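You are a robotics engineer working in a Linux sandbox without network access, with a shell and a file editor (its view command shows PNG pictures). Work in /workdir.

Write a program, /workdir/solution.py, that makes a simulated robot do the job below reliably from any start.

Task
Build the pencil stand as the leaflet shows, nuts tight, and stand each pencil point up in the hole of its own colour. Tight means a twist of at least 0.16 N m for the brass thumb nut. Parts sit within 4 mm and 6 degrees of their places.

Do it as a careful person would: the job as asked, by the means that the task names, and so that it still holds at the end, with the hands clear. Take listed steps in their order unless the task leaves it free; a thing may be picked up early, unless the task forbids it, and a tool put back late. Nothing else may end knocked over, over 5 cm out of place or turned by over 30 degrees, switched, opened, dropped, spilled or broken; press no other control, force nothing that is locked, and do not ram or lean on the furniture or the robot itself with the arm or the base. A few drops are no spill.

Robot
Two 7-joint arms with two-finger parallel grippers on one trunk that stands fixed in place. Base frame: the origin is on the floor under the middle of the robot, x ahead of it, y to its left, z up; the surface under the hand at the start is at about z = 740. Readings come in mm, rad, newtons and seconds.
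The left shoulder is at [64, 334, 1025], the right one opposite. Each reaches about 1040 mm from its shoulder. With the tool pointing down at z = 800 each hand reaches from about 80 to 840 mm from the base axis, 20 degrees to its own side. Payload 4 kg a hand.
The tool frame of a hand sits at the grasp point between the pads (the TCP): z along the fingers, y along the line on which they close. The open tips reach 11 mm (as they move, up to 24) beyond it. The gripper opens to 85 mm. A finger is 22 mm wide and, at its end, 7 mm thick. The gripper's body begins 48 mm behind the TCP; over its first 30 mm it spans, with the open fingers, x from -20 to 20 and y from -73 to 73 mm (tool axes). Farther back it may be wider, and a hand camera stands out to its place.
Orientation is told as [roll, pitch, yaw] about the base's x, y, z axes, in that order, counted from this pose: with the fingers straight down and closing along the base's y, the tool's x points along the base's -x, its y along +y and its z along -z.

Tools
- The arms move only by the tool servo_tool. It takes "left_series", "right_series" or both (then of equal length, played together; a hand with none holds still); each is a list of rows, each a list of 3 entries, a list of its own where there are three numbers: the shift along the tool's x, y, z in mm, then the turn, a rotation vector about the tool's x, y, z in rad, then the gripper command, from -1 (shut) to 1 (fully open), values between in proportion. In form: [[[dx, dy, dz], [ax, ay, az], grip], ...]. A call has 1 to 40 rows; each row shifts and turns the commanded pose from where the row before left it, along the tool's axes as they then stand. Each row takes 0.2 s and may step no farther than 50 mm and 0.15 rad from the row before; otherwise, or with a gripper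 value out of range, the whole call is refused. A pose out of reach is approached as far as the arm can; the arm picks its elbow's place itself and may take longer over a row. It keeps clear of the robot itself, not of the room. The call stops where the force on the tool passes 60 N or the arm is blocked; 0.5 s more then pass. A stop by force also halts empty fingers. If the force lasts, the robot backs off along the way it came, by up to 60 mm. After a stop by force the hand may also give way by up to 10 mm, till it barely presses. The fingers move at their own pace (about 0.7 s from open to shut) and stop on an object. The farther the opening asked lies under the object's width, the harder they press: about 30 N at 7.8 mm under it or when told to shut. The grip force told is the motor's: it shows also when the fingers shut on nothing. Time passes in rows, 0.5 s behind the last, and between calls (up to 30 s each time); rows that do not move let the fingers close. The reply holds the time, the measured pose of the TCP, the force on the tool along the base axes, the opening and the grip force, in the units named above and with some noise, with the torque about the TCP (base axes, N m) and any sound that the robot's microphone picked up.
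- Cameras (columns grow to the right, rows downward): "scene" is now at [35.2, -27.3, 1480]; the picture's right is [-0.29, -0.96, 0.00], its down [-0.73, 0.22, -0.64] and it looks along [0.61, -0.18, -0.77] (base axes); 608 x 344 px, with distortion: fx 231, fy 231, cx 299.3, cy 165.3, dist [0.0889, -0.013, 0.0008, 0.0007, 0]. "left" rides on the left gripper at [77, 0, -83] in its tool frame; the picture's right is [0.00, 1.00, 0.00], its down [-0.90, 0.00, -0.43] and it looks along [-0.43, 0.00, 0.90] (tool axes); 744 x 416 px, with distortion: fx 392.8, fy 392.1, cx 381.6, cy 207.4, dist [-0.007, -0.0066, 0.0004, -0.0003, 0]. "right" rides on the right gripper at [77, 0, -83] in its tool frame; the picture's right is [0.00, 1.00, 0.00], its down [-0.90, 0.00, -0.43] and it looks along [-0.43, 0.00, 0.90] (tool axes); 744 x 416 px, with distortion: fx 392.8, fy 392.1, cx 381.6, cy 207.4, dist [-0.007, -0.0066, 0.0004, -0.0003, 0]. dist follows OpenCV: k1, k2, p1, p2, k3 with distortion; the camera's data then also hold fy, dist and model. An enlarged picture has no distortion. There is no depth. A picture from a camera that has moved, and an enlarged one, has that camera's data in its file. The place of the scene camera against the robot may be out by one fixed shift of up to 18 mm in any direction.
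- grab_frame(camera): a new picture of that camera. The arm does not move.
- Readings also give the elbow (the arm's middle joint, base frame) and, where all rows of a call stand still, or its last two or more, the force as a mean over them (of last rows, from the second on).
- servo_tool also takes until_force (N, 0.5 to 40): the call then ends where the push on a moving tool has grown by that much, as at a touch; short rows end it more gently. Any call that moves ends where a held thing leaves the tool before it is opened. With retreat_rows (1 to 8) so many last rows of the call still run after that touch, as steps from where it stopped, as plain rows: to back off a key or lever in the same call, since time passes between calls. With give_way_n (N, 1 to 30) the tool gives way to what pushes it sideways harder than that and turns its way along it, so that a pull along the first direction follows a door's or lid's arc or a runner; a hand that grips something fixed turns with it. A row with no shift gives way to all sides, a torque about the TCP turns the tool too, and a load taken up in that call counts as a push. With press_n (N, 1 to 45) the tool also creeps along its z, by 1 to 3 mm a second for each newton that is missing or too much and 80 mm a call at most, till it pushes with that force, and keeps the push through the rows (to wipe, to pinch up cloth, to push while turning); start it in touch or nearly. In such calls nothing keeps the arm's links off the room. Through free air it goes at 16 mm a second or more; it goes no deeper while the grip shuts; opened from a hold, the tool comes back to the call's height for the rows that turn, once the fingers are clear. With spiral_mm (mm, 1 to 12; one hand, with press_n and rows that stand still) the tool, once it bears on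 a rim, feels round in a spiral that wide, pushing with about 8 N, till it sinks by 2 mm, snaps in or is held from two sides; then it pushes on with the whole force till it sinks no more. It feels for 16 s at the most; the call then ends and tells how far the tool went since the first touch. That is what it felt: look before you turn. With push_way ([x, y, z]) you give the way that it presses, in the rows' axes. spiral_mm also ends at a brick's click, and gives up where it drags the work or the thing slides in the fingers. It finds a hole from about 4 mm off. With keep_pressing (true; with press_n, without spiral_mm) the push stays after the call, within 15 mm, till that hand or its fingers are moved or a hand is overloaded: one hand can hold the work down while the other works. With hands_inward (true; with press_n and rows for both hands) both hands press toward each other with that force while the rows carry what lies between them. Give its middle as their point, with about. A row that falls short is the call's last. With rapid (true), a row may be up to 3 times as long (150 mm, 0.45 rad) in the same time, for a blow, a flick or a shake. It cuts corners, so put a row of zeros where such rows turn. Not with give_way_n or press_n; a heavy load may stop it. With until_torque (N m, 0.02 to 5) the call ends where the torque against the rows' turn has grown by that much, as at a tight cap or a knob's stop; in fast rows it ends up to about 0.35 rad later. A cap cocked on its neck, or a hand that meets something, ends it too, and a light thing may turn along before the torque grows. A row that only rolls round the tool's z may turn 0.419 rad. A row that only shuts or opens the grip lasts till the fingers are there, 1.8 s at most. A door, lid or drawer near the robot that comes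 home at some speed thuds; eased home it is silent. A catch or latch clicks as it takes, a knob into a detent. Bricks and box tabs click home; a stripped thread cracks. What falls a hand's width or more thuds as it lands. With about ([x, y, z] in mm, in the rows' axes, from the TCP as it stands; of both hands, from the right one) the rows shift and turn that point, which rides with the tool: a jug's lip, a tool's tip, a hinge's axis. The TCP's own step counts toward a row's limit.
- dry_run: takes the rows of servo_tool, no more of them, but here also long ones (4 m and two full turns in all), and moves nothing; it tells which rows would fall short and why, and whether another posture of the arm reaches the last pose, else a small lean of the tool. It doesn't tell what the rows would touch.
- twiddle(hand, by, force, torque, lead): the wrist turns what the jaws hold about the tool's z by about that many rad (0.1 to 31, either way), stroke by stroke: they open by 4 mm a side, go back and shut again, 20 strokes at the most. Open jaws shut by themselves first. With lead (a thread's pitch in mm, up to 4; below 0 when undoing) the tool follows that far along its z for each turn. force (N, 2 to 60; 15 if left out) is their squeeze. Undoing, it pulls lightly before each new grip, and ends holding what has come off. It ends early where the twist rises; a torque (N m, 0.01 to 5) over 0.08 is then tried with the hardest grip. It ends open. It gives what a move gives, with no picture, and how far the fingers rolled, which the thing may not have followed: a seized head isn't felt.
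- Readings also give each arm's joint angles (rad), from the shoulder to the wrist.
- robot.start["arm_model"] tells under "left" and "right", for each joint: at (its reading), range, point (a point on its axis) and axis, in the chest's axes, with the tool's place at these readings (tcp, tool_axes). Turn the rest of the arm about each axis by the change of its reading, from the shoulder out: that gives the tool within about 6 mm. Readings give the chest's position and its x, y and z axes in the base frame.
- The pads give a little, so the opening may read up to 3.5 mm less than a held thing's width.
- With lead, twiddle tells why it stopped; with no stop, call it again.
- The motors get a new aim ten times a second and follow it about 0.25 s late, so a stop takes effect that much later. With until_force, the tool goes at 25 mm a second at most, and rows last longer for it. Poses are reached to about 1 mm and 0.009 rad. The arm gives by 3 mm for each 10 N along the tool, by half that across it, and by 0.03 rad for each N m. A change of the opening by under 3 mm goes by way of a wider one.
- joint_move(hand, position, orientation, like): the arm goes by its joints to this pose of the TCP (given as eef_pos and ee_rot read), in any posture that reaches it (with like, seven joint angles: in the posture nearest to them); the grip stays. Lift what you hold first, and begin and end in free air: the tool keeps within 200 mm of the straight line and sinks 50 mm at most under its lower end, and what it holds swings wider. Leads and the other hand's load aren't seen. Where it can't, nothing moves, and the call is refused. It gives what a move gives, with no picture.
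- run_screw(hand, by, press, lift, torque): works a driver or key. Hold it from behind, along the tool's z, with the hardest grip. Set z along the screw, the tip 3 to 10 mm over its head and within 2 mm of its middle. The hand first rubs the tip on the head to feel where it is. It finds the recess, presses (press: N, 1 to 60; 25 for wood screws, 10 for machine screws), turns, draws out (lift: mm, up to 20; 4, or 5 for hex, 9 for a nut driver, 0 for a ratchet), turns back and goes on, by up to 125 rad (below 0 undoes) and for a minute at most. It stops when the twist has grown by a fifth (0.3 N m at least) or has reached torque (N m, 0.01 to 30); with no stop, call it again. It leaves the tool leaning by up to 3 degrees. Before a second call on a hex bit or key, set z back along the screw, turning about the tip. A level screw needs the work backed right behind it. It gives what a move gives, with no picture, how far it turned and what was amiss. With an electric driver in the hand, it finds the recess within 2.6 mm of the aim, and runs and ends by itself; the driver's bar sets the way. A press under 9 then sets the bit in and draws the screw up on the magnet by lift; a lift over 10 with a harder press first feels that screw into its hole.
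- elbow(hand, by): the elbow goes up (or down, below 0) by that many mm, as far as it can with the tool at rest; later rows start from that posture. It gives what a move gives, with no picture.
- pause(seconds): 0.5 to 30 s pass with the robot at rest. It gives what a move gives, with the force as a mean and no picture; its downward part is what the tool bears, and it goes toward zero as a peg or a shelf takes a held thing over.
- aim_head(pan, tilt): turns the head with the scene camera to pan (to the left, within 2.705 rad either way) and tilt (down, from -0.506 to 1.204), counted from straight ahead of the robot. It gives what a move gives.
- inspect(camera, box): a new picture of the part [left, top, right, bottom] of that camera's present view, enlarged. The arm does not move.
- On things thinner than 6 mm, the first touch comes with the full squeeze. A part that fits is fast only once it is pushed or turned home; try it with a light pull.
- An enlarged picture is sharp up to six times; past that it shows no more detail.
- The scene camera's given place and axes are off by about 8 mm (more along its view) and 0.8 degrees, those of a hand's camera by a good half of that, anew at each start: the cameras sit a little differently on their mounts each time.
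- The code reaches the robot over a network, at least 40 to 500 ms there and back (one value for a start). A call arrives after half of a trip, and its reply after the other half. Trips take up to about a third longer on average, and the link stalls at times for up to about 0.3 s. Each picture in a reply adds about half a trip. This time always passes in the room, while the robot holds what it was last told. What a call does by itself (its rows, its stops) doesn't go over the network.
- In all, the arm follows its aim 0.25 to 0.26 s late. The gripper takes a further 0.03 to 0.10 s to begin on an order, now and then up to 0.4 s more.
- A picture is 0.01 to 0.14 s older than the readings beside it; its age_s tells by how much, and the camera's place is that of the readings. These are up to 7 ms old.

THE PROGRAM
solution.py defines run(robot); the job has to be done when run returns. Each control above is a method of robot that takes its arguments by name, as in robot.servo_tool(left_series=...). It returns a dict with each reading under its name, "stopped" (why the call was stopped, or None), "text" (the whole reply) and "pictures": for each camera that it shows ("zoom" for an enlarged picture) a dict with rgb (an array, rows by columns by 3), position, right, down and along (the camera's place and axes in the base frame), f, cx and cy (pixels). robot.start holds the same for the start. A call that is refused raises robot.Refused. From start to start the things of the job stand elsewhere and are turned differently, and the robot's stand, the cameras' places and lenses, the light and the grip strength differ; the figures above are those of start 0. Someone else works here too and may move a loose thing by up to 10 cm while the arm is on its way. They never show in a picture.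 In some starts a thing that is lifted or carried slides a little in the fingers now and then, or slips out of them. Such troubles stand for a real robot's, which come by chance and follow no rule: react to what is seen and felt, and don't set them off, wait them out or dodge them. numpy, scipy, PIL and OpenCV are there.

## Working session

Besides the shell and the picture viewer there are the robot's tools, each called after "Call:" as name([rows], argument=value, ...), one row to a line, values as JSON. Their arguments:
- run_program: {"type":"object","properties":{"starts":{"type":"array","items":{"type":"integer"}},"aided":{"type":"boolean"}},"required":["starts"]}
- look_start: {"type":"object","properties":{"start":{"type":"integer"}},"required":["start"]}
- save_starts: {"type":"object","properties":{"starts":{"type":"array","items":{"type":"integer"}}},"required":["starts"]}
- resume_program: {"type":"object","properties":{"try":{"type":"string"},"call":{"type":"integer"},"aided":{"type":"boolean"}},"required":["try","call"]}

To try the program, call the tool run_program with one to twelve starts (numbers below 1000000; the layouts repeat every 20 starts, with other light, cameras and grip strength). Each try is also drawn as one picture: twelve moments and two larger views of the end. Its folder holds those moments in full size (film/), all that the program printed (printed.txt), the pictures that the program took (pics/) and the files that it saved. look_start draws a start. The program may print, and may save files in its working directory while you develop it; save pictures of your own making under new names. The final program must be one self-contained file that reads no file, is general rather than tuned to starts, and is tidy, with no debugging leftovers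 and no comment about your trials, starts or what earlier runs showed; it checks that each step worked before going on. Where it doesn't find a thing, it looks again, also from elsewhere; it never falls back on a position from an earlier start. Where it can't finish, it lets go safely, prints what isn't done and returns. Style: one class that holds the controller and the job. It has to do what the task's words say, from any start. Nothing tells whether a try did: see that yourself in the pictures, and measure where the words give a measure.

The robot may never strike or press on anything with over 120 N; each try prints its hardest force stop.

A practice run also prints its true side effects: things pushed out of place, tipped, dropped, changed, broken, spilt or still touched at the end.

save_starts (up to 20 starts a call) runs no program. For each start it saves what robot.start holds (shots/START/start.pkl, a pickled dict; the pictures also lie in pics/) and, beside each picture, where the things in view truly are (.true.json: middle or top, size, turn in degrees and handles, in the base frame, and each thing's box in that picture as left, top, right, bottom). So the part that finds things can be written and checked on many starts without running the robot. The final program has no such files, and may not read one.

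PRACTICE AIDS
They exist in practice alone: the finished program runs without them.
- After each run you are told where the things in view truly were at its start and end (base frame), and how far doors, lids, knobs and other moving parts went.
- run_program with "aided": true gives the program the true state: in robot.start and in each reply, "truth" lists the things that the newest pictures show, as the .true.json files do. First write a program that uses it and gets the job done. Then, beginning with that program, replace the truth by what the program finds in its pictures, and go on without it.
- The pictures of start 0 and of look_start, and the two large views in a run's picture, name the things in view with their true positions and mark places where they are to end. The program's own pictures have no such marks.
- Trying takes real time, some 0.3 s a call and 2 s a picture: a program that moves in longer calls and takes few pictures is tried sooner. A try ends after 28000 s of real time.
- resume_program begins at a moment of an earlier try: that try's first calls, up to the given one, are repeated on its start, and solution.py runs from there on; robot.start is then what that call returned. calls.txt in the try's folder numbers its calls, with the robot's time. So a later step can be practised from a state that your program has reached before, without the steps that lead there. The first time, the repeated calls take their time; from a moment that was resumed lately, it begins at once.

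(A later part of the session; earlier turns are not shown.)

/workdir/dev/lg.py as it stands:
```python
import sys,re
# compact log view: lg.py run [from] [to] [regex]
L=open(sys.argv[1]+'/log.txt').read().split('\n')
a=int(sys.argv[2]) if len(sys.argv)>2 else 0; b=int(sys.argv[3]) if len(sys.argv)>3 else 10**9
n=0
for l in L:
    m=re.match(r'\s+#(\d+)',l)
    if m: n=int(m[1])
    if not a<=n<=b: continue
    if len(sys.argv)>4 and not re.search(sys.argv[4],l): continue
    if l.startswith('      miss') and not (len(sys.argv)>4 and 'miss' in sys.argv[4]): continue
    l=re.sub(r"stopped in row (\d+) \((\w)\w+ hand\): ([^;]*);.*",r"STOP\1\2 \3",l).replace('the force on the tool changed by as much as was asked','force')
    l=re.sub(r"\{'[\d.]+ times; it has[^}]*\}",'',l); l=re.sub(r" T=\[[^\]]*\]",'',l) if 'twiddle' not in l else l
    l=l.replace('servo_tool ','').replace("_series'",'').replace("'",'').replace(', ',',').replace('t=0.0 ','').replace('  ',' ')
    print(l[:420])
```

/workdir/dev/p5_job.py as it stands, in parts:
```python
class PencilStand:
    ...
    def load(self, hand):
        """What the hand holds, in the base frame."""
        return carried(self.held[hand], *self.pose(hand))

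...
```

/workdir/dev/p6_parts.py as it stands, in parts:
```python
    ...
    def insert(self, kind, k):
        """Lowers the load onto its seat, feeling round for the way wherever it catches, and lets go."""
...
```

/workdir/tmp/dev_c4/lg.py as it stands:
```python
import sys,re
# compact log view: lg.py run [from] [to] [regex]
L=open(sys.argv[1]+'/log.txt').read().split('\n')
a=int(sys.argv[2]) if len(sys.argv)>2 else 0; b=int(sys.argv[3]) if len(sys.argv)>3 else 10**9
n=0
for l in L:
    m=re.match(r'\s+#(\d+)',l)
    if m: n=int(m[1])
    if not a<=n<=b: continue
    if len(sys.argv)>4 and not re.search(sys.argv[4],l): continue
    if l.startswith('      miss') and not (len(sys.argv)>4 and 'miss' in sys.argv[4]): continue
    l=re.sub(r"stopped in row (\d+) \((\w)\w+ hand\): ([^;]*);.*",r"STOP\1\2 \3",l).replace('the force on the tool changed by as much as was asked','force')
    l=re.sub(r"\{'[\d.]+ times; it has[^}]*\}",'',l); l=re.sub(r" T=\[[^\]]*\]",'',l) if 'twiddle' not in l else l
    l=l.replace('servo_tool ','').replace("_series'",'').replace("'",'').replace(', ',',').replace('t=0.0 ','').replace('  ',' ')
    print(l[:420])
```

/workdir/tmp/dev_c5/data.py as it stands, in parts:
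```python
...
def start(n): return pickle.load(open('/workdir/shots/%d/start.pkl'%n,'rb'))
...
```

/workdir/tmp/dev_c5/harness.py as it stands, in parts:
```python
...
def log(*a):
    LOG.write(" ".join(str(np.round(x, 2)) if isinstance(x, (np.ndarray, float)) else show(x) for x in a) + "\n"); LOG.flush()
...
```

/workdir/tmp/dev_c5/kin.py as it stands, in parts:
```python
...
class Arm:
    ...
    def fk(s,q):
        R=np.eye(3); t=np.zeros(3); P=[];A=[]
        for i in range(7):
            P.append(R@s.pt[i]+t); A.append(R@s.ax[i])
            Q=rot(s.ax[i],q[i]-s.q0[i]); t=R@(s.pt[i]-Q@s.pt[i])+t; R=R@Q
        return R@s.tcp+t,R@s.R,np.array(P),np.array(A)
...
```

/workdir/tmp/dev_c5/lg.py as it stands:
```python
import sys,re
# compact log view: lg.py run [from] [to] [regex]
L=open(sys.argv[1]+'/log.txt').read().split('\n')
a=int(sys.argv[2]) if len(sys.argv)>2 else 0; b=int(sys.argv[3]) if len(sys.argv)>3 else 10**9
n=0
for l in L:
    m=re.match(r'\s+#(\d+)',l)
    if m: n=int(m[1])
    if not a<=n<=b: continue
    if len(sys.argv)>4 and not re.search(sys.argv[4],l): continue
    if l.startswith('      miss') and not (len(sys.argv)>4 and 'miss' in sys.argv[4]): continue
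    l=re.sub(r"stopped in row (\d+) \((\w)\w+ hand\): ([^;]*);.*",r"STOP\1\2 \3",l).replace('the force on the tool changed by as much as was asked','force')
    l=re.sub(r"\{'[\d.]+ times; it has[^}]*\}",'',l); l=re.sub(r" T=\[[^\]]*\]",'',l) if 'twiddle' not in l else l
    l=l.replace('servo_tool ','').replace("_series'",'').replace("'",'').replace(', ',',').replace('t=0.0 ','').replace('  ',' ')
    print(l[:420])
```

```bash
cd /workdir && python3 dev/lg.py runs/023_start3 24 42 | cut -c1-300; echo; python3 dev/lg.py runs/023_start9 66 82 | cut -c1-300
```

```text
 #24 inspect {camera: left,box: [175,49,589,280]} 
 #25 t=58.0 {left: 19} left p=[499.3,552.0,1059.7] F=[-0.1,0.2,0.1] w=85.4 ff=0.1 j=[-1.1,0.6,-1.1,1.3,0.5,1.4,0.2] 
< calibrate [view,view,view,view,view,view]
> take_stock [[view,view,view,view,view,view]] 
< find_parts [<ring [588.5 154.6 763.1] [-0.  -0.006 1.  ] 0.59>]
< find_parts [<cup [ 635.8 -139.1 783.1] [-0.008 -0.01  1.  ] 0.67>]
< find_parts [<spacer [715.6 102.8 765. ] [-0.007 0.004 1.  ] 0.98>,<spacer [717.4 -18.5 765.8] [-0.006 -0.001 1.  ] 0.77>,<spacer [552.4 34.3 773.8] [-0.007 0.013 1.  ] 0.63>]
< find_parts [<nut [ 715.6 -184.5 749.5] [-0.01  0.011 1.  ] 0.62>,<nut [435.2 -67.6 749.6] [0.009 0.033 0.999] 0.52>,<nut [424.9 77.1 736. ] [-0.573 -0.819 0.019] 0.5>,<nut [ 696.9 -203.4 779.6] [ 0.16 -0.975 0.154] 0.21>]
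[<ring [588.5 154.6 763.1] [-0.  -0.006 1.  ] 0.59>,<cup [ 635.8 -139.1 783.1] [-0.008 -0.01  1.  ] 0.67>,<spacer [715.6 102.8 765. ] [-0.007 0.004 1.  ] 0.98>,<spacer [717.4 -18.5 765.8] [-0.006 -0.001 1.  ] 0.77>,<spacer [552.4 34.3 773.8] [-0.007 0.013 1.  ] 0.63>,<nut [ 715.6 -184.5 749.5] [-0.0
> examine [<nut [435.2 -67.6 749.6] [0.009 0.033 0.999] 0.52>] 
 #26 t=71.9 {right: 16} right p=[445.9,-119.8,884.7] F=[0.5,0.1,-0.6] w=85.4 ff=0.1 j=[0.4,0.5,0.2,1.9,-0.6,0.9,-1.2] 
 #27 inspect {camera: right,box: [259,94,508,233]} 
 #28 t=74.5 {right: 4} right p=[384.9,-77.9,883.8] F=[1.1,-0.4,-0.3] w=85.4 ff=0.1 j=[1.4,0.4,0.8,2.2,-0.2,0.4,-2.1] 
 #29 inspect {camera: right,box: [257,95,507,235]} 
 #30 t=79.3 {right: 12} right p=[389.6,-40.7,881.8] F=[-0.2,0.2,0.1] w=85.4 ff=0.0 j=[0.4,0.6,-0.8,1.9,1.0,1.1,0.9] 
 #31 inspect {camera: right,box: [255,97,506,237]} 
< find_parts [<nut [435. -67.6 750. ] [-0.006 0.017 1.  ] 0.84>]
EXAMINED <nut [434.9 -67.6 749.9] [-0. -0. -1.] 0.84> 0.85 744.94 [1.00,1.00,1.00]
> set_aside [<nut [434.9 -67.6 749.9] [-0. -0. -1.] 0.84>] 
> gripping [<nut [434.9 -67.6 749.9] [-0. -0. -1.] 0.84>,[<nut [390.  0. 749.] [0. 0. 1.] 0>]] 
> gripping [<nut [434.9 -67.6 749.9] [-0. -0. -1.] 0.84>,[<nut [390.  0. 752.5] [ 0.766 -0.643 -0.  ] 0>]] 
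< gripping [[419.62 -57.6 765.3 ],R(z=[ 0.64 -0.42 -0.64],x=[ 0.54 -0.35 0.77]),35.00,<nut [434.9 -67.6 749.9] [-0. -0. -1.] 0.84>]
> pick [<nut [434.9 -67.6 749.9] [-0. -0. -1.] 0.84>,[419.62 -57.6 765.3 ],R(z=[ 0.64 -0.42 -0.64],x=[ 0.54 -0.35 0.77]),35.00,<nut [434.9 -67.6 749.9] [-0. -0. -1.] 0.84>] 
 #32 t=93.6 {right: 15} right p=[398.8,-42.7,786.0] F=[0.0,0.0,0.0] w=35.6 ff=0.2 j=[1.6,1.0,0.6,1.9,0.6,0.7,-2.3] 
 #33 inspect {camera: right,box: [239,149,527,310]} 
SEEN <nut [435. -67.6 749.9] [-0. -0. -1.] 0.84> 0.83 [ 0.08 -0.03 -0. ]
 #34 t=94.8 {right: 1} right p=[403.4,-46.9,781.1] F=[-0.9,0.0,0.8] w=35.6 ff=0.0 j=[1.6,1.0,0.6,1.9,0.6,0.6,-2.3] 
 #35 t=96.7 {until_force: 6,right: 6} right p=[418.7,-58.1,766.1] F=[0.2,-0.3,-1.0] w=35.6 ff=0.1 j=[1.6,1.1,0.6,1.9,0.6,0.6,-2.4] 
 #36 t=98.0 {right: 1} right p=[418.3,-57.6,766.7] F=[-0.1,0.2,3.5] w=22.4 ff=41.5 j=[1.6,1.1,0.6,1.9,0.6,0.6,-2.4] 
 #37 t=98.9 {right: 1} right p=[418.4,-58.5,790.5] F=[1.3,0.3,-0.9] w=0.3 ff=29.0 j=[1.6,1.0,0.6,1.9,0.6,0.6,-2.3] 
 #38 t=100.3 {right: 1} right p=[418.2,-57.9,790.3] F=[-0.1,0.2,0.6] w=30.6 ff=0.0 j=[1.6,1.0,0.6,1.9,0.6,0.6,-2.3] 
! pick the nut slipped out of the right hand
! set_aside the nut slipped out of the right hand
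> put_down [] 
 #39 t=101.2 {left: 1} left p=[500.9,548.1,1060.8] F=[-0.5,1.0,-0.1] w=85.4 ff=0.0 j=[-1.1,0.6,-1.1,1.3,0.5,1.5,0.2] 
> examine [<nut [434.9 -67.6 749.9] [-0. -0. -1.] 0.84>] 
 #40 t=105.2 {right: 13} right p=[444.6,-119.5,883.0] F=[0.6,-0.4,1.1] w=30.6 ff=0.1 j=[0.2,0.5,-0.1,1.9,-0.5,0.8,-1.3] 
 #41 inspect {camera: right,box: [256,96,507,236]} 
 #42 t=107.6 {right: 4} right p=[384.2,-79.4,884.0] F=[-0.4,-0.6,-0.5] w=30.6 ff=0.0 j=[1.3,0.3,0.6,2.2,-0.0,0.3,-2.3] 

 #66 t=156.8 {right: 17} right p=[417.2,-312.3,879.2] F=[-0.6,-0.2,0.5] w=31.3 ff=0.0 j=[0.4,0.5,0.9,2.1,-0.9,1.0,-0.8] 
 #67 inspect {camera: right,box: [259,96,510,236]} 
 #68 t=160.0 {right: 8} right p=[373.2,-223.4,874.3] F=[-0.3,0.2,-0.3] w=31.3 ff=0.0 j=[1.7,0.6,1.3,2.4,-0.4,0.4,-1.6] 
 #69 inspect {camera: right,box: [254,92,505,232]} 
 #70 t=164.4 {right: 13} right p=[396.5,-219.0,878.2] F=[-0.4,0.3,-0.3] w=31.3 ff=0.1 j=[0.3,0.4,-0.4,2.1,0.7,0.8,1.0] 
 #71 inspect {camera: right,box: [258,97,510,238]} 
< find_parts [<nut [ 428.5 -260.6 746.3] [-0.013 -0.016 1.  ] 0.75>]
EXAMINED <nut [ 428.3 -260.6 746.4] [-0. 0. -1.] 0.75> 0.84 741.41 [1.00,0.89,0.99]
> set_aside [<nut [ 428.3 -260.6 746.1] [-0. 0. -1.] 0.75>] 
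> gripping [<nut [ 428.3 -260.6 746.1] [-0. 0. -1.] 0.75>,[<nut [ 430. -260. 749.] [0. 0. 1.] 0>]] 
> gripping [<nut [ 428.3 -260.6 746.1] [-0. 0. -1.] 0.75>,[<nut [ 430. -260.  752.5] [ 0.174 -0.985 -0.  ] 0>]] 
< gripping [[ 425.06 -275.2  766.34],R(z=[ 0.18 0.8 -0.57],x=[0.13 0.56 0.82]),35.00,<nut [ 428.3 -260.6 746.1] [-0. 0. -1.] 0.75>]
> pick [<nut [ 428.3 -260.6 746.1] [-0. 0. -1.] 0.75>,[ 425.06 -275.2  766.34],R(z=[ 0.18 0.8 -0.57],x=[0.13 0.56 0.82]),35.00,<nut [ 428.3 -260.6 746.1] [-0. 0. -1.] 0.75>] 
 #72 t=173.1 {right: 14} right p=[417.9,-304.5,784.3] F=[0.1,-0.2,-0.1] w=35.3 ff=0.1 j=[-1.2,1.2,-0.9,2.1,-0.0,0.5,2.0] 
 #73 inspect {camera: right,box: [243,161,522,317]} 
SEEN <nut [ 428.4 -260.3 746.1] [-0. 0. -1.] 0.75> 0.66 [ 0.04 0.27 -0. ]
 #74 t=174.2 {right: 1} right p=[422.0,-294.5,781.4] F=[-0.1,-0.3,0.0] w=35.3 ff=0.1 j=[-1.2,1.3,-0.9,2.1,-0.0,0.5,2.0] 
 #75 t=175.0 {right: 1} right p=[421.6,-294.7,781.0] F=[-0.1,0.7,0.0] w=35.3 ff=0.0 j=[-1.2,1.3,-0.9,2.1,-0.0,0.5,2.0] 
 #76 t=176.7 {until_force: 6,right: 5} right p=[425.0,-273.7,768.0] F=[-0.6,0.7,-0.4] w=35.3 ff=0.1 j=[-1.2,1.3,-0.9,2.1,-0.0,0.4,2.0] 
 #77 t=177.7 {right: 1} right p=[424.9,-273.7,768.1] F=[0.1,-0.2,0.0] w=24.0 ff=41.8 j=[-1.2,1.3,-0.9,2.1,-0.0,0.4,2.0] 
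 #78 t=178.5 {right: 1} right p=[425.0,-274.2,793.4] F=[0.6,-0.6,0.2] w=24.0 ff=41.6 j=[-1.2,1.2,-0.9,2.1,-0.0,0.4,1.9] 
HELD <nut [-10.1  0.  23.9] [-0.818 -0.   0.575] 0.75>
> set_down [[<nut [ 430. -260.  752.5] [ 0.174 -0.985 -0.  ] 0>]] 
 #79 t=182.9 {right: 14} right p=[426.6,-236.9,808.9] F=[0.7,-0.2,-0.2] w=0.0 ff=31.1 j=[0.8,0.7,0.2,1.9,0.5,0.9,0.7] {stopped: STOP14r the held thing left the tool
 #80 t=184.2 {right: 1} right p=[426.6,-236.9,808.9] F=[0.2,-0.7,0.8] w=30.8 ff=0.0 j=[0.8,0.7,0.2,1.9,0.5,0.9,0.7] 
! set_down the nut slipped out of the right hand
! set_aside the nut slipped out of the right hand
> put_down [] 
 #81 t=185.8 {left: 1} left p=[499.6,552.8,1059.6] F=[0.6,-0.9,-0.3] w=85.3 ff=0.1 j=[-0.9,0.5,-0.6,1.3,0.2,1.4,0.5] 
> examine [<nut [ 428.3 -260.6 746.1] [-0. 0. -1.] 0.75>] 
 #82 t=191.2 {right: 18} right p=[414.8,-312.6,879.8] F=[0.4,0.0,-0.2] w=30.8 ff=0.1 j=[0.5,0.5,1.1,2.2,-0.9,1.1,-0.7] 
```

```bash
cd /workdir && ls runs/023_start0 runs/023_start0/film | head -50; grep -n "#177\|#178\|#179" runs/023_start0/log.txt | cut -c1-900; cat dev/kin.py | head -60
```

```text
runs/023_start0:
calls.txt
film
film.png
log.txt
pics
printed.txt
solution.py
state.pkl
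state_25.pkl

runs/023_start0/film:
00_0s.png
01_28s.png
02_51s.png
03_95s.png
04_114s.png
05_144s.png
06_187s.png
07_223s.png
08_267s.png
09_338s.png
10_403s.png
11_470s.png
386:  #177 t=401.4 servo_tool {'right_series': 21} right p=[474.3, -735.3, 1056.8] F=[-0.3, 0.0, 0.1] T=[0.03, 0.0, 0.02] w=85.0 ff=0.2 j=[1.8, -0.8, 2.5, 0.9, -0.1, 1.6, 0.8] {'stopped': 'stopped in row 21 (right hand): the force on the tool passed its limit at 60 N (the readings are from after the stop); the commanded pose is now the measured one', 'the right forearm leant on something, up to 57 N': '', 'stops so far': '1, the hardest at 60 N', 'stopped in row 21 (right
389:  #178 t=402.5 servo_tool {'right_series': 4} right p=[472.5, -731.6, 1058.0] F=[0.1, 0.6, 0.0] T=[0.01, 0.01, 0.0] w=85.0 ff=0.1 j=[1.8, -0.8, 2.5, 0.9, -0.1, 1.6, 0.8] {'stopped': 'stopped in row 2 (right hand): the arm was blocked (forearm on something outside); the commanded pose is now the measured one', 'the right forearm leant on something, up to 51 N': '', 'hardest press of base, trunk or arm so far': '43 N', 'stops so far': '2, the hardest at 60 N', 'stoppe
391:  #179 t=411.0 joint_move {'hand': 'right', 'position': [500.0, -550.0, 1060.0], 'orientation': [0.0, 0.0872664625997166, -2.96705972839036], 'like': [-0.4, 0.45, 0, 1.3, 0, 1.3, 0]} right p=[500.0, -549.7, 1060.0] F=[-0.4, 0.1, -0.5] T=[-0.01, -0.03, -0.02] w=85.0 ff=0.1 j=[-0.7, 0.4, -0.4, 1.3, 0.1, 1.4, 0.5] {'the right forearm leant on something, up to 11 N': '', 'hardest press of base, trunk or arm so far': '43 N', 'stops so far': '2, the hardest at 60 N'}
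import numpy as np, math, pickle
from scipy.spatial.transform import Rotation as Rot
def rot(axis, a):
    x,y,z=axis; c,s=math.cos(a),math.sin(a); C=1-c
    return np.array([[c+x*x*C,x*y*C-z*s,x*z*C+y*s],[y*x*C+z*s,c+y*y*C,y*z*C-x*s],[z*x*C-y*s,z*y*C+x*s,c+z*z*C]])
def tool(head, lean=0.0):
    c,s,cl,sl=math.cos(head),math.sin(head),math.cos(lean),math.sin(lean)
    z=np.array([sl*c,sl*s,-cl]); x=np.array([cl*c,cl*s,sl])
    return np.c_[x,np.cross(z,x),z]
class Arm:
    def __init__(s,start,h):
        m=start['arm_model'][h]; C=np.array(start['chest position'])
        s.q0=np.array(m['at']); s.pt=np.array(m['point'])+C; s.ax=np.array(m['axis']); s.ax/=np.linalg.norm(s.ax,axis=1)[:,None]
        s.tcp=np.array(m['tcp'])+C; s.R=np.array(m['tool_axes']).T; s.lim=np.array(m['range'])
    def fk(s,q):
        R=np.eye(3); t=np.zeros(3); P=[];A=[]
        for i in range(7):
            P.append(R@s.pt[i]+t); A.append(R@s.ax[i])
            Q=rot(s.ax[i],q[i]-s.q0[i]); t=R@(s.pt[i]-Q@s.pt[i])+t; R=R@Q
        return R@s.tcp+t,R@s.R,np.array(P),np.array(A)
    def ik(s,p,R,q,n=60):
        q=np.array(q,float)
        for _ in range(n):
            x,X,P,A=s.fk(q)
            e=np.r_[(p-x)/300,Rot.from_matrix(R@X.T).as_rotvec()]
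            if np.linalg.norm(e)<1e-3: return q,True
            J=np.r_[np.cross(A,x-P).T/300,A.T]
            d=J.T@np.linalg.solve(J@J.T+1e-3*np.eye(6),e)
            d*=min(1,0.3/np.abs(d).max())
            q=np.clip(q+d,s.lim[:,0],s.lim[:,1])
        return q,False
if __name__=='__main__':
    st=pickle.load(open('shots/0/start.pkl','rb'))
    a=Arm(st,'right')
    P=a.pt; print(np.linalg.norm(P[3]-P[1]),np.linalg.norm(P[5]-P[3]),np.linalg.norm(a.tcp-P[5]))
    q0=np.array([0.145,0.562,-0.182,1.424,0.106,1.169,-0.48])
    print(a.fk(q0)[:2])
    for z in (770,830,900,1000,1090):
        for lean in (0,10,25,45):
            q=q0
            for x in range(500,1100,5):
                q,ok=a.ik(np.array([x,-334,z]),tool(0,math.radians(lean)),q)
                if not ok: break
            print(z,lean,x-64,q.round(2))
```

View /workdir/runs/023_start0/film/10_403s.png

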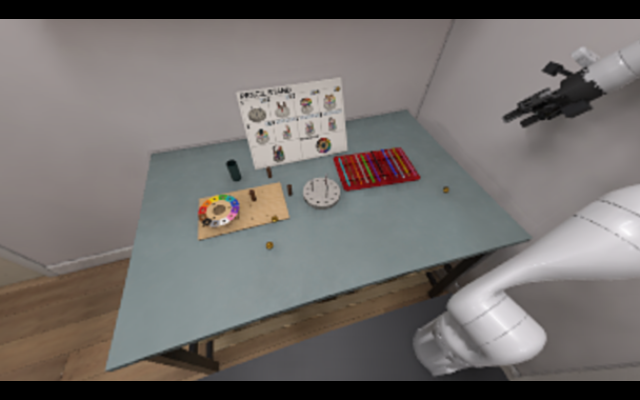

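```bash
cd /workdir && cat > tmp/t50.py <<'EOF'
import sys,re,pickle,glob,numpy as np
sys.path.insert(0,'dev')
from kin import Arm
np.set_printoptions(suppress=True,precision=0,linewidth=200)
def rows(run):
    for l in open(run+'/log.txt'):
        m=re.match(r'\s+#(\d+)',l)
        if not m: continue
        for h,p,j in re.findall(r'(left|right) p=(\[[^\]]*\]).*? j=(\[[^\]]*\])',l):
            yield int(m[1]),h,eval(p),eval(j)
for run in sorted(glob.glob('runs/020_*'))+sorted(glob.glob('runs/023_*')):
    s=int(run.split('start')[1]); st=pickle.load(open(f'shots/{s%20}/start.pkl','rb'))
    A={h:Arm(st,h) for h in ('left','right')}
    out={}
    for n,h,p,j in rows(run):
        x,R,P,_=A[h].fk(np.array(j)); sg=1 if h=='left' else -1
        for name,q in (('elb',P[3]),('wr',P[5])):
            k=h[0]+name
            if sg*q[1]>out.get(k,(0,))[0]: out[k]=(round(sg*q[1]),n)
    print(run,out)
st=pickle.load(open('shots/0/start.pkl','rb')); a=Arm(st,'right')
for j in ([1.8,-0.8,2.5,0.9,-0.1,1.6,0.8],[-1.1,0.9,-0.5,0.8,-0.2,1.4,0.7],[-0.9,0.6,0.3,1.0,-0.4,1.8,1.1]):
    x,R,P,_=a.fk(np.array(j)); print(x,P[3],P[5])
EOF
python3 tmp/t50.py
python3 - <<'EOF'
import cv2,numpy as np,glob
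ims=[cv2.imread(sorted(glob.glob(f'/workdir/shots/{s}/pics/*scene.png'))[0]) for s in range(20)]
ims=[cv2.resize(i,(400,226)) for i in ims]
cv2.imwrite('/workdir/tmp/m.png',np.vstack([np.hstack(ims[4*r:4*r+4]) for r in range(5)]))
EOF
```

```text
runs/020_start41 {'lelb': (681, 174), 'lwr': (575, 474), 'relb': (732, 2), 'rwr': (696, 459)}
runs/020_start42 {'lelb': (712, 116), 'lwr': (588, 105), 'relb': (732, 2), 'rwr': (673, 278)}
runs/020_start45 {'lelb': (698, 72), 'lwr': (571, 385), 'relb': (722, 2), 'rwr': (673, 378)}
runs/020_start46 {'lelb': (681, 186), 'lwr': (575, 271), 'relb': (671, 2), 'rwr': (771, 512)}
runs/020_start49 {'lelb': (698, 148), 'lwr': (578, 238), 'relb': (716, 2), 'rwr': (678, 2)}
runs/020_start50 {'lelb': (711, 38), 'lwr': (577, 261), 'relb': (716, 2), 'rwr': (686, 245)}
runs/020_start51 {'lelb': (698, 151), 'lwr': (579, 140), 'relb': (723, 2), 'rwr': (712, 226)}
runs/020_start52 {'lelb': (705, 71), 'lwr': (570, 594), 'relb': (732, 2), 'rwr': (688, 202)}
runs/020_start53 {'lelb': (647, 100), 'lwr': (584, 235), 'relb': (722, 2), 'rwr': (663, 100)}
runs/020_start54 {'lelb': (705, 125), 'lwr': (578, 293), 'relb': (691, 2), 'rwr': (669, 308)}
runs/020_start55 {'lelb': (681, 51), 'lwr': (568, 8), 'relb': (730, 2), 'rwr': (663, 327)}
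runs/020_start57 {'lelb': (611, 22), 'lwr': (588, 22), 'relb': (723, 2), 'rwr': (767, 288)}
runs/023_start0 {'lelb': (490, 25), 'lwr': (553, 25), 'relb': (732, 5), 'rwr': (851, 177)}
runs/023_start1 {'lelb': (450, 25), 'lwr': (542, 25), 'relb': (699, 5), 'rwr': (713, 175)}
runs/023_start12 {'lelb': (582, 25), 'lwr': (585, 11), 'relb': (722, 5), 'rwr': (690, 143)}
runs/023_start14 {'lelb': (542, 25), 'lwr': (583, 25), 'relb': (733, 79), 'rwr': (712, 41)}
runs/023_start3 {'lelb': (542, 25), 'lwr': (557, 25), 'relb': (722, 5), 'rwr': (648, 5)}
runs/023_start9 {'lelb': (489, 81), 'lwr': (581, 25), 'relb': (723, 5), 'rwr': (642, 5)}
[ 467. -735. 1054.] [ 144. -618. 1321.] [ 356. -851. 1318.]
[ 580. -736. 1016.] [ 203. -625. 1289.] [ 437. -834. 1273.]
[ 372. -711. 1075.] [ 204. -521. 1371.] [ 338. -805. 1368.]
```

View /workdir/tmp/m.png

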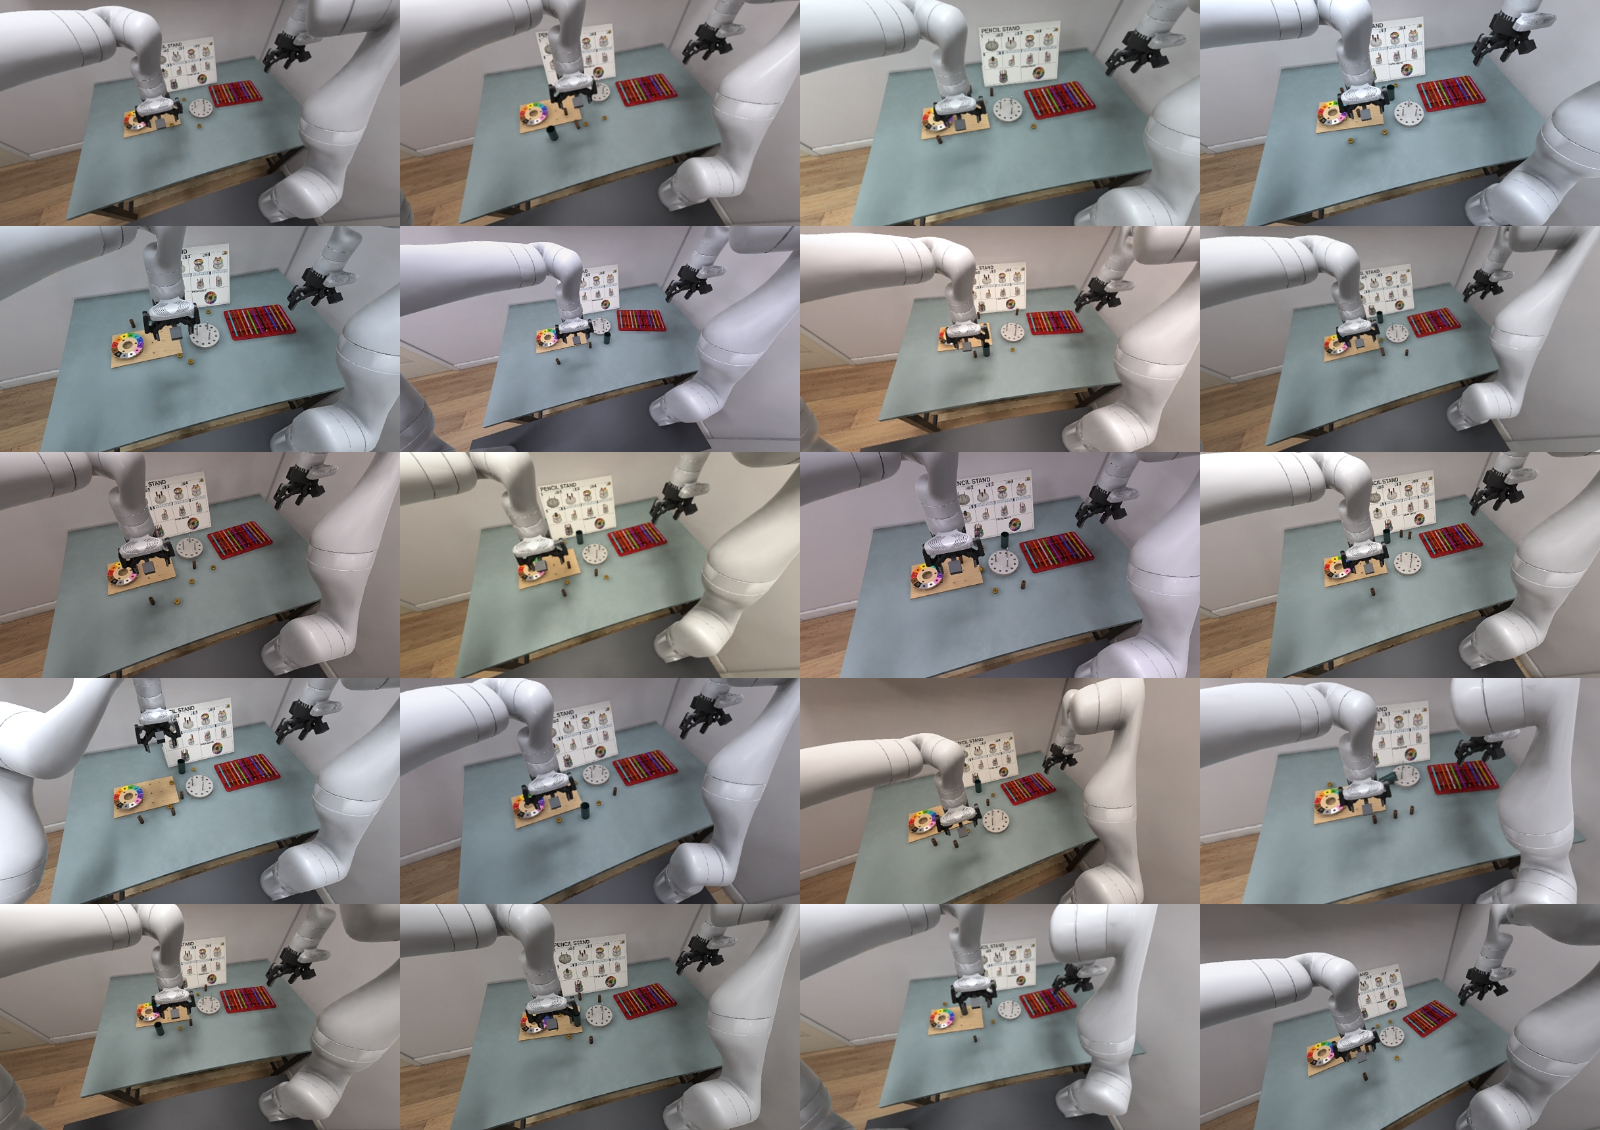

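```bash
cd /workdir && cat dev/lib.py | head -60; cat > tmp/t51.py <<'EOF'
import pickle,numpy as np,cv2,json,glob
out=[]
for s in range(20):
    st=pickle.load(open(f'shots/{s}/start.pkl','rb')); P=st['pictures']['scene']
    K=np.array([[P['f'],0,P['cx']],[0,P.get('fy',P['f']),P['cy']],[0,0,1]]); R=np.c_[P['right'],P['down'],P['along']]
    xs=np.arange(1200,100,-5.);ys=np.arange(700,-1100,-5.)
    G=np.stack(np.broadcast_arrays(xs[:,None],ys[None],740.),-1).reshape(-1,3)
    q=(G-np.array(P['position']))@R
    px=cv2.projectPoints(q,np.zeros(3),np.zeros(3),K,np.array(P['dist']))[0].reshape(len(xs),len(ys),2).astype(np.float32)
    im=cv2.remap(P['rgb'],px,None,cv2.INTER_LINEAR)[...,::-1].copy()
    for y in (-600,-700,-800,-900): cv2.line(im,(int((700-y)/5),0),(int((700-y)/5),300),(0,0,255) if y==-800 else (0,255,255),1)
    for x in (300,1000): cv2.line(im,(0,int((1200-x)/5)),(400,int((1200-x)/5)),(255,0,0),1)
    cv2.putText(im,str(s),(5,20),0,0.7,(255,255,255),2)
    out.append(im)
cv2.imwrite('tmp/m.png',np.vstack([np.hstack(out[4*r:4*r+4]) for r in range(5)]))
EOF
python3 tmp/t51.py
```

```text
import sys,glob
exec(''.join(open(f).read() for f in sorted(glob.glob('/workdir/dev/p[1-4]*_*.py'))))
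from data import *; from mont import mont
np.set_printoptions(suppress=True,linewidth=200)
```

View /workdir/tmp/m.png

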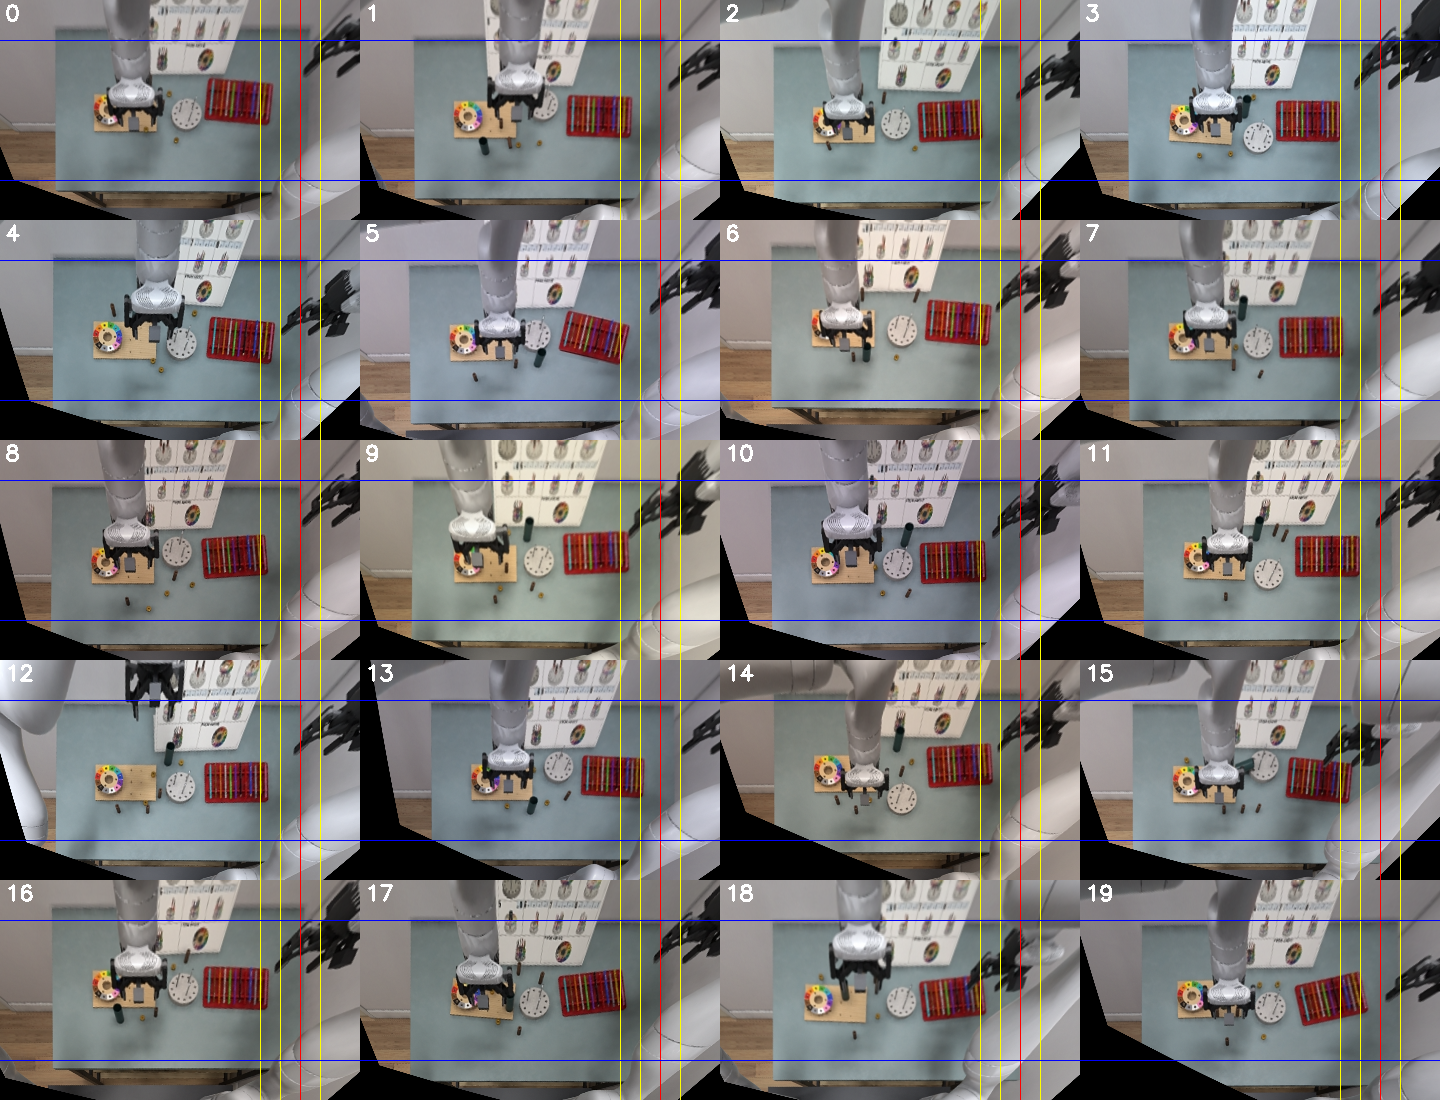

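```bash
cd /workdir && cat dev/pm.py; ls runs/023_start0/pics | tail -30; python3 dev/pm.py runs/023_start0 199-201 2 1; cp tmp/m.png tmp/m1.png; python3 dev/lg.py runs/023_start14 112 148 | cut -c1-200 | grep -v inspect
```

```text
import sys,cv2
sys.path.insert(0,'/workdir/dev'); from mont import mont; from data import runpics
# pm.py run calls(a-b,c,..) cols scale : montage of the run's pictures (by call number)
P=runpics(sys.argv[1]); out=[]
for part in sys.argv[2].split(','):
    a,b=(part.split('-')*2)[:2]
    for n in P:
        if int(a)<=n<=int(b):
            im=P[n]['rgb']; cv2.putText(im,str(n),(5,25),0,.9,(255,255,0),2); out.append(im)
mont(out,'/workdir/tmp/m.png',int(sys.argv[3]),float(sys.argv[4]))
203_zoom.json
203_zoom.png
205_zoom.json
205_zoom.png
207_zoom.json
207_zoom.png
213_zoom.json
213_zoom.png
215_zoom.json
215_zoom.png
217_zoom.json
217_zoom.png
220_zoom.json
220_zoom.png
222_zoom.json
222_zoom.png
224_zoom.json
224_zoom.png
226_zoom.json
226_zoom.png
228_zoom.json
228_zoom.png
230_zoom.json
230_zoom.png
233_zoom.json
233_zoom.png
235_zoom.json
235_zoom.png
237_zoom.json
237_zoom.png
 #113 t=271.4 {right: 14} right p=[666.9,-204.7,885.0] F=[0.5,0.0,0.2] w=31.3 ff=0.0 j=[0.3,0.8,-0.0,1.2,0.4,1.1,1.6] 
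< find_parts [<nut [ 694.3 -251.8 750. ] [-0.004 -0.002 1.  ] 0.9>]
EXAMINED <nut [ 694.3 -251.8 750.1] [-0. -0. 1.] 0.64> 0.92 741.07 [1.00,1.00,1.00]
> gripping [<nut [ 694.3 -251.8 749.4] [-0. -0. 1.] 0.64>,[<nut [ 538.4 -192.5 833.4] [0. 0. 1.] 0>]] 
< gripping [[ 694.31 -251.79 769.29],R(z=[-0. 0. -1.],x=[1.  0.08 0. ]),35.00,<nut [ 694.3 -251.8 749.4] [-0. -0. 1.] 0.64>]
> pick [<nut [ 694.3 -251.8 749.4] [-0. -0. 1.] 0.64>,[ 694.31 -251.79 769.29],R(z=[-0. 0. -1.],x=[1.  0.08 0. ]),35.00,<nut [ 694.3 -251.8 749.4] [-0. -0. 1.] 0.64>] 
 #115 t=276.3 {right: 11} right p=[695.5,-255.7,806.1] F=[-0.1,0.0,-0.8] w=35.0 ff=0.1 j=[0.3,1.0,0.5,1.0,-0.5,1.2,0.2] 
SEEN <nut [ 694.5 -251.6 749.4] [-0. -0. 1.] 0.64> 0.9 [ 0.17 0.22 -0. ]
 #117 t=277.5 {right: 1} right p=[693.9,-250.7,794.8] F=[0.3,0.6,0.6] w=35.0 ff=0.1 j=[0.3,1.0,0.5,1.0,-0.5,1.2,0.2] 
 #118 t=279.4 {until_force: 6,right: 6} right p=[693.0,-249.4,767.5] F=[-0.6,0.5,-0.5] w=35.0 ff=0.1 j=[0.3,1.1,0.5,1.1,-0.5,1.1,0.2] 
 #119 t=280.8 {right: 1} right p=[693.1,-249.5,767.9] F=[-0.5,0.4,0.3] w=23.9 ff=30.7 j=[0.3,1.1,0.5,1.1,-0.5,1.1,0.2] 
 #120 t=281.7 {right: 1} right p=[693.7,-249.2,790.3] F=[-0.1,0.6,-0.4] w=23.9 ff=30.8 j=[0.3,1.1,0.5,1.0,-0.5,1.2,0.2] 
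HELD <nut [ 1.1 0. 18.5] [ 0.002 0.  -1.  ] 0.64>
 #121 t=284.7 {right: 11} right p=[335.3,-495.0,833.7] F=[0.2,0.9,0.0] w=23.9 ff=30.4 j=[-0.1,0.4,0.6,2.2,-0.4,0.6,1.0] 
 #122 t=285.8 {right: 1} right p=[335.4,-495.0,833.6] F=[0.6,-0.5,0.3] w=40.1 ff=0.2 j=[-0.1,0.4,0.6,2.2,-0.4,0.6,1.0] 
 #123 t=287.1 {right: 3} right p=[337.0,-494.8,861.9] F=[0.4,0.3,0.3] w=40.1 ff=0.0 j=[-0.1,0.4,0.6,2.2,-0.3,0.7,0.9] 
 #124 t=290.1 {right: 10} right p=[501.3,-549.7,1056.4] F=[-0.4,0.3,-0.1] w=40.1 ff=0.0 j=[-0.1,0.4,0.7,1.3,-0.3,1.4,0.9] 
> search [nut,[ 600 -200 800],0] 
 #125 t=292.3 {right: 7} right p=[545.0,-318.7,1049.7] F=[0.1,-0.2,-0.1] w=40.1 ff=0.0 j=[-0.0,0.4,0.4,1.5,-0.7,1.4,1.1] 
 #126 t=293.6 {right: 1} right p=[545.1,-318.9,1049.7] F=[0.1,-0.4,0.1] w=85.4 ff=0.1 j=[-0.0,0.4,0.4,1.5,-0.7,1.4,1.1] 
 #128 t=297.3 {right: 7} right p=[476.1,-56.2,1048.3] F=[0.2,0.5,0.2] w=85.4 ff=0.2 j=[1.5,0.6,1.0,1.4,0.1,1.2,-0.6] 
< find_parts []
 #130 t=300.7 {right: 7} right p=[627.3,-238.3,1066.1] F=[0.1,0.2,-0.4] w=85.4 ff=0.0 j=[0.6,0.4,0.7,1.5,-0.5,0.9,0.3] 
 #132 t=303.8 {right: 6} right p=[597.1,-72.8,1045.4] F=[-0.6,-0.1,-0.5] w=85.4 ff=0.1 j=[1.3,0.7,1.0,1.3,-0.1,1.0,-0.4] 
< find_parts []
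 #134 t=308.3 {right: 12} right p=[472.6,-524.9,1049.3] F=[-0.5,-0.3,-0.4] w=85.4 ff=0.0 j=[-0.2,0.4,0.9,1.6,-0.8,1.4,1.2] 
 #136 t=312.1 {right: 7} right p=[542.3,-263.5,1050.2] F=[-0.5,-0.1,0.7] w=85.4 ff=0.1 j=[1.2,0.7,1.4,1.4,-0.2,1.3,-0.4] 
< find_parts []
 #138 t=316.1 {right: 9} right p=[599.1,-506.6,1042.5] F=[0.7,0.4,0.9] w=85.4 ff=0.1 j=[-0.3,0.5,0.5,1.5,-0.9,1.2,1.0] 
 #140 t=319.3 {right: 6} right p=[624.5,-340.6,1063.5] F=[-0.9,0.0,0.6] w=85.4 ff=0.1 j=[0.6,0.4,0.8,1.6,-0.1,0.9,0.1] 
< find_parts [<nut [ 724.7 -593.9 764.2] [0.978 0.039 0.205] 0.13>]
> examine [<nut [ 724.7 -593.9 764.2] [0.978 0.039 0.205] 0.13>] 
 #142 t=325.5 {right: 16} right p=[687.2,-632.7,899.8] F=[0.4,-0.3,-0.3] w=85.4 ff=0.0 j=[-0.3,1.1,0.9,0.8,-1.1,1.5,-1.5] 
 #144 t=329.4 {right: 9} right p=[677.8,-526.5,880.7] F=[0.9,0.3,0.1] w=85.4 ff=0.0 j=[0.5,1.0,1.2,1.6,-0.9,0.7,-1.3] 
 #146 t=334.5 {right: 14} right p=[721.3,-539.4,897.5] F=[0.4,0.0,-0.3] w=85.4 ff=0.0 j=[-0.1,1.0,0.1,0.8,0.2,1.3,1.8] 
< find_parts []
EXAMINED <nut [ 725.4 -593.9 762. ] [ 0.97 -0.061 0.236] 0.13> 0.46 749.6 [0.24,0.24,0.41]
 #148 t=338.9 {right: 13} right p=[500.2,-548.3,1059.9] F=[-0.9,-0.5,-0.1] w=85.4 ff=0.0 j=[-0.2,0.4,0.5,1.3,-0.2,1.4,0.8] 
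```

View /workdir/tmp/m1.png

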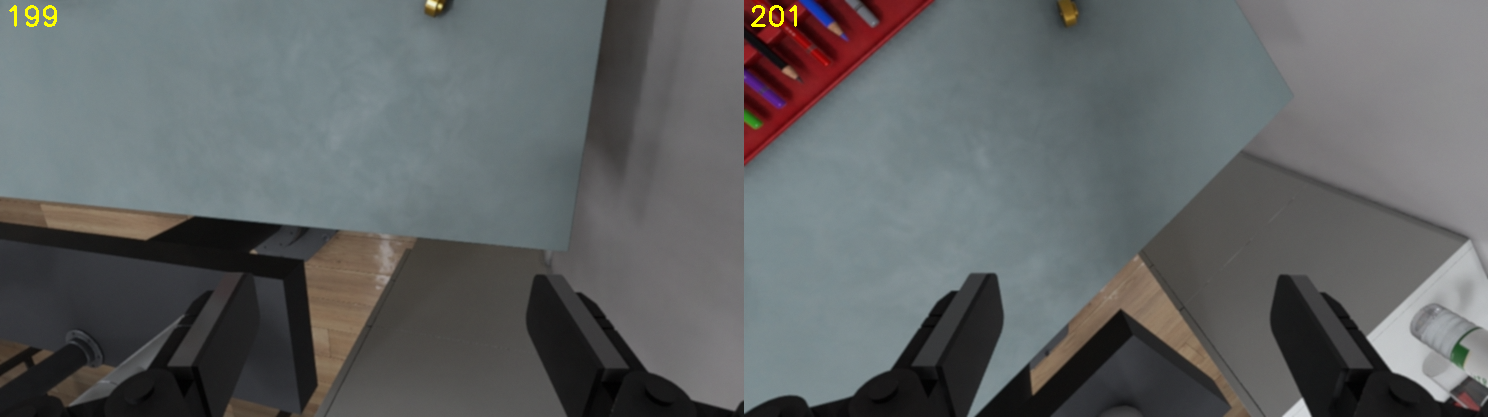

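```bash
cd /workdir && python3 - <<'EOF'
import re,glob,numpy as np
R=[]
for f in sorted(glob.glob('runs/02[0-3]_*/log.txt')):
    prev=''
    for l in open(f):
        m=re.match(r'EXAMINED <(\w+) (\[.*?\]) (\[.*?\]) (\S+)> (\S+) (\S+) (\[.*\])',l)
        if m: R.append((m[1],float(m[5]),sorted(eval(m[7])),prev.strip()=='< find_parts []',f[5:16],m[2],m[3]))
        if l.startswith('< find_parts'): prev=l
for k in ('nut','spacer','cup'):
    r=[x for x in R if x[0]==k]; print(k,len(r),'empty guesses',sum(x[3] for x in r))
    for x in sorted(r,key=lambda x:x[1]*np.mean(x[2]))[:7]: print('  ',x)
EOF
```

```text
nut 121 empty guesses 7
   ('nut', 0.46, [0.24, 0.24, 0.41], True, '023_start14', '[ 725.4 -593.9  762. ]', '[ 0.97  -0.061  0.236]')
   ('nut', 0.49, [0.0, 0.76], True, '020_start50', '[569.8 -82.7 752.7]', '[-0.065 -0.484  0.873]')
   ('nut', 0.43, [0.41, 0.74], True, '020_start42', '[ 604.3 -207.5  850.6]', '[-0.906 -0.146  0.398]')
   ('nut', 0.6, [0.01, 1.0], True, '020_start54', '[495.3 -91.5 751.1]', '[-0.  0.  1.]')
   ('nut', 0.54, [0.32, 0.92], True, '020_start45', '[406.7  57.3 747.9]', '[ 0. -0.  1.]')
   ('nut', 0.54, [0.67, 0.72], False, '020_start53', '[ 683.9 -302.3  844.4]', '[-0.  0.  1.]')
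   ('nut', 0.54, [0.71, 0.72], False, '020_start53', '[ 683.9 -302.4  844.7]', '[0. 0. 1.]')
spacer 50 empty guesses 0
   ('spacer', 0.74, [0.37, 1.0], False, '020_start46', '[484.   29.6 767.5]', '[-0.  0.  1.]')
   ('spacer', 0.71, [1.0, 1.0, 1.0], False, '022_start1/', '[470.6 -40.7 749.1]', '[0.986 0.168 0.001]')
   ('spacer', 0.78, [1.0, 1.0], False, '020_start57', '[732.4 -96.8 767. ]', '[-0.  0.  1.]')
   ('spacer', 0.8, [1.0, 1.0], False, '020_start53', '[ 719.1 -120.7  767.8]', '[-0.  0.  1.]')
   ('spacer', 0.82, [0.99, 1.0], False, '020_start51', '[403.7 -28.2 766.7]', '[ 0. -0.  1.]')
   ('spacer', 0.84, [0.93, 1.0, 1.0], False, '022_start1/', '[471.2 -41.6 749. ]', '[0.984 0.175 0.016]')
   ('spacer', 0.83, [1.0, 1.0], False, '020_start45', '[413.  107.6 765.1]', '[ 0. -0.  1.]')
cup 9 empty guesses 0
   ('cup', 0.66, [0.86, 0.95], False, '020_start55', '[ 654.8 -116.5  777.8]', '[-0.045 -0.867  0.496]')
   ('cup', 0.69, [0.96, 0.99], False, '020_start57', '[553.  -51.8 792.2]', '[-0.  0.  1.]')
   ('cup', 0.79, [1.0, 1.0], False, '020_start50', '[ 694.9 -229.1  783.5]', '[-0.  0.  1.]')
   ('cup', 0.83, [1.0, 1.0], False, '020_start45', '[ 489.3 -202.9  784.2]', '[ 0. -0.  1.]')
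   ('cup', 0.85, [0.96, 1.0], False, '020_start55', '[390.7  62.5 784.3]', '[-0.  0.  1.]')
   ('cup', 0.85, [0.97, 1.0], False, '020_start41', '[432.4  79.9 783.7]', '[-0.  0.  1.]')
   ('cup', 0.89, [0.99, 1.0], False, '020_start51', '[ 714.6 -182.3  783.1]', '[-0. -0.  1.]')
```

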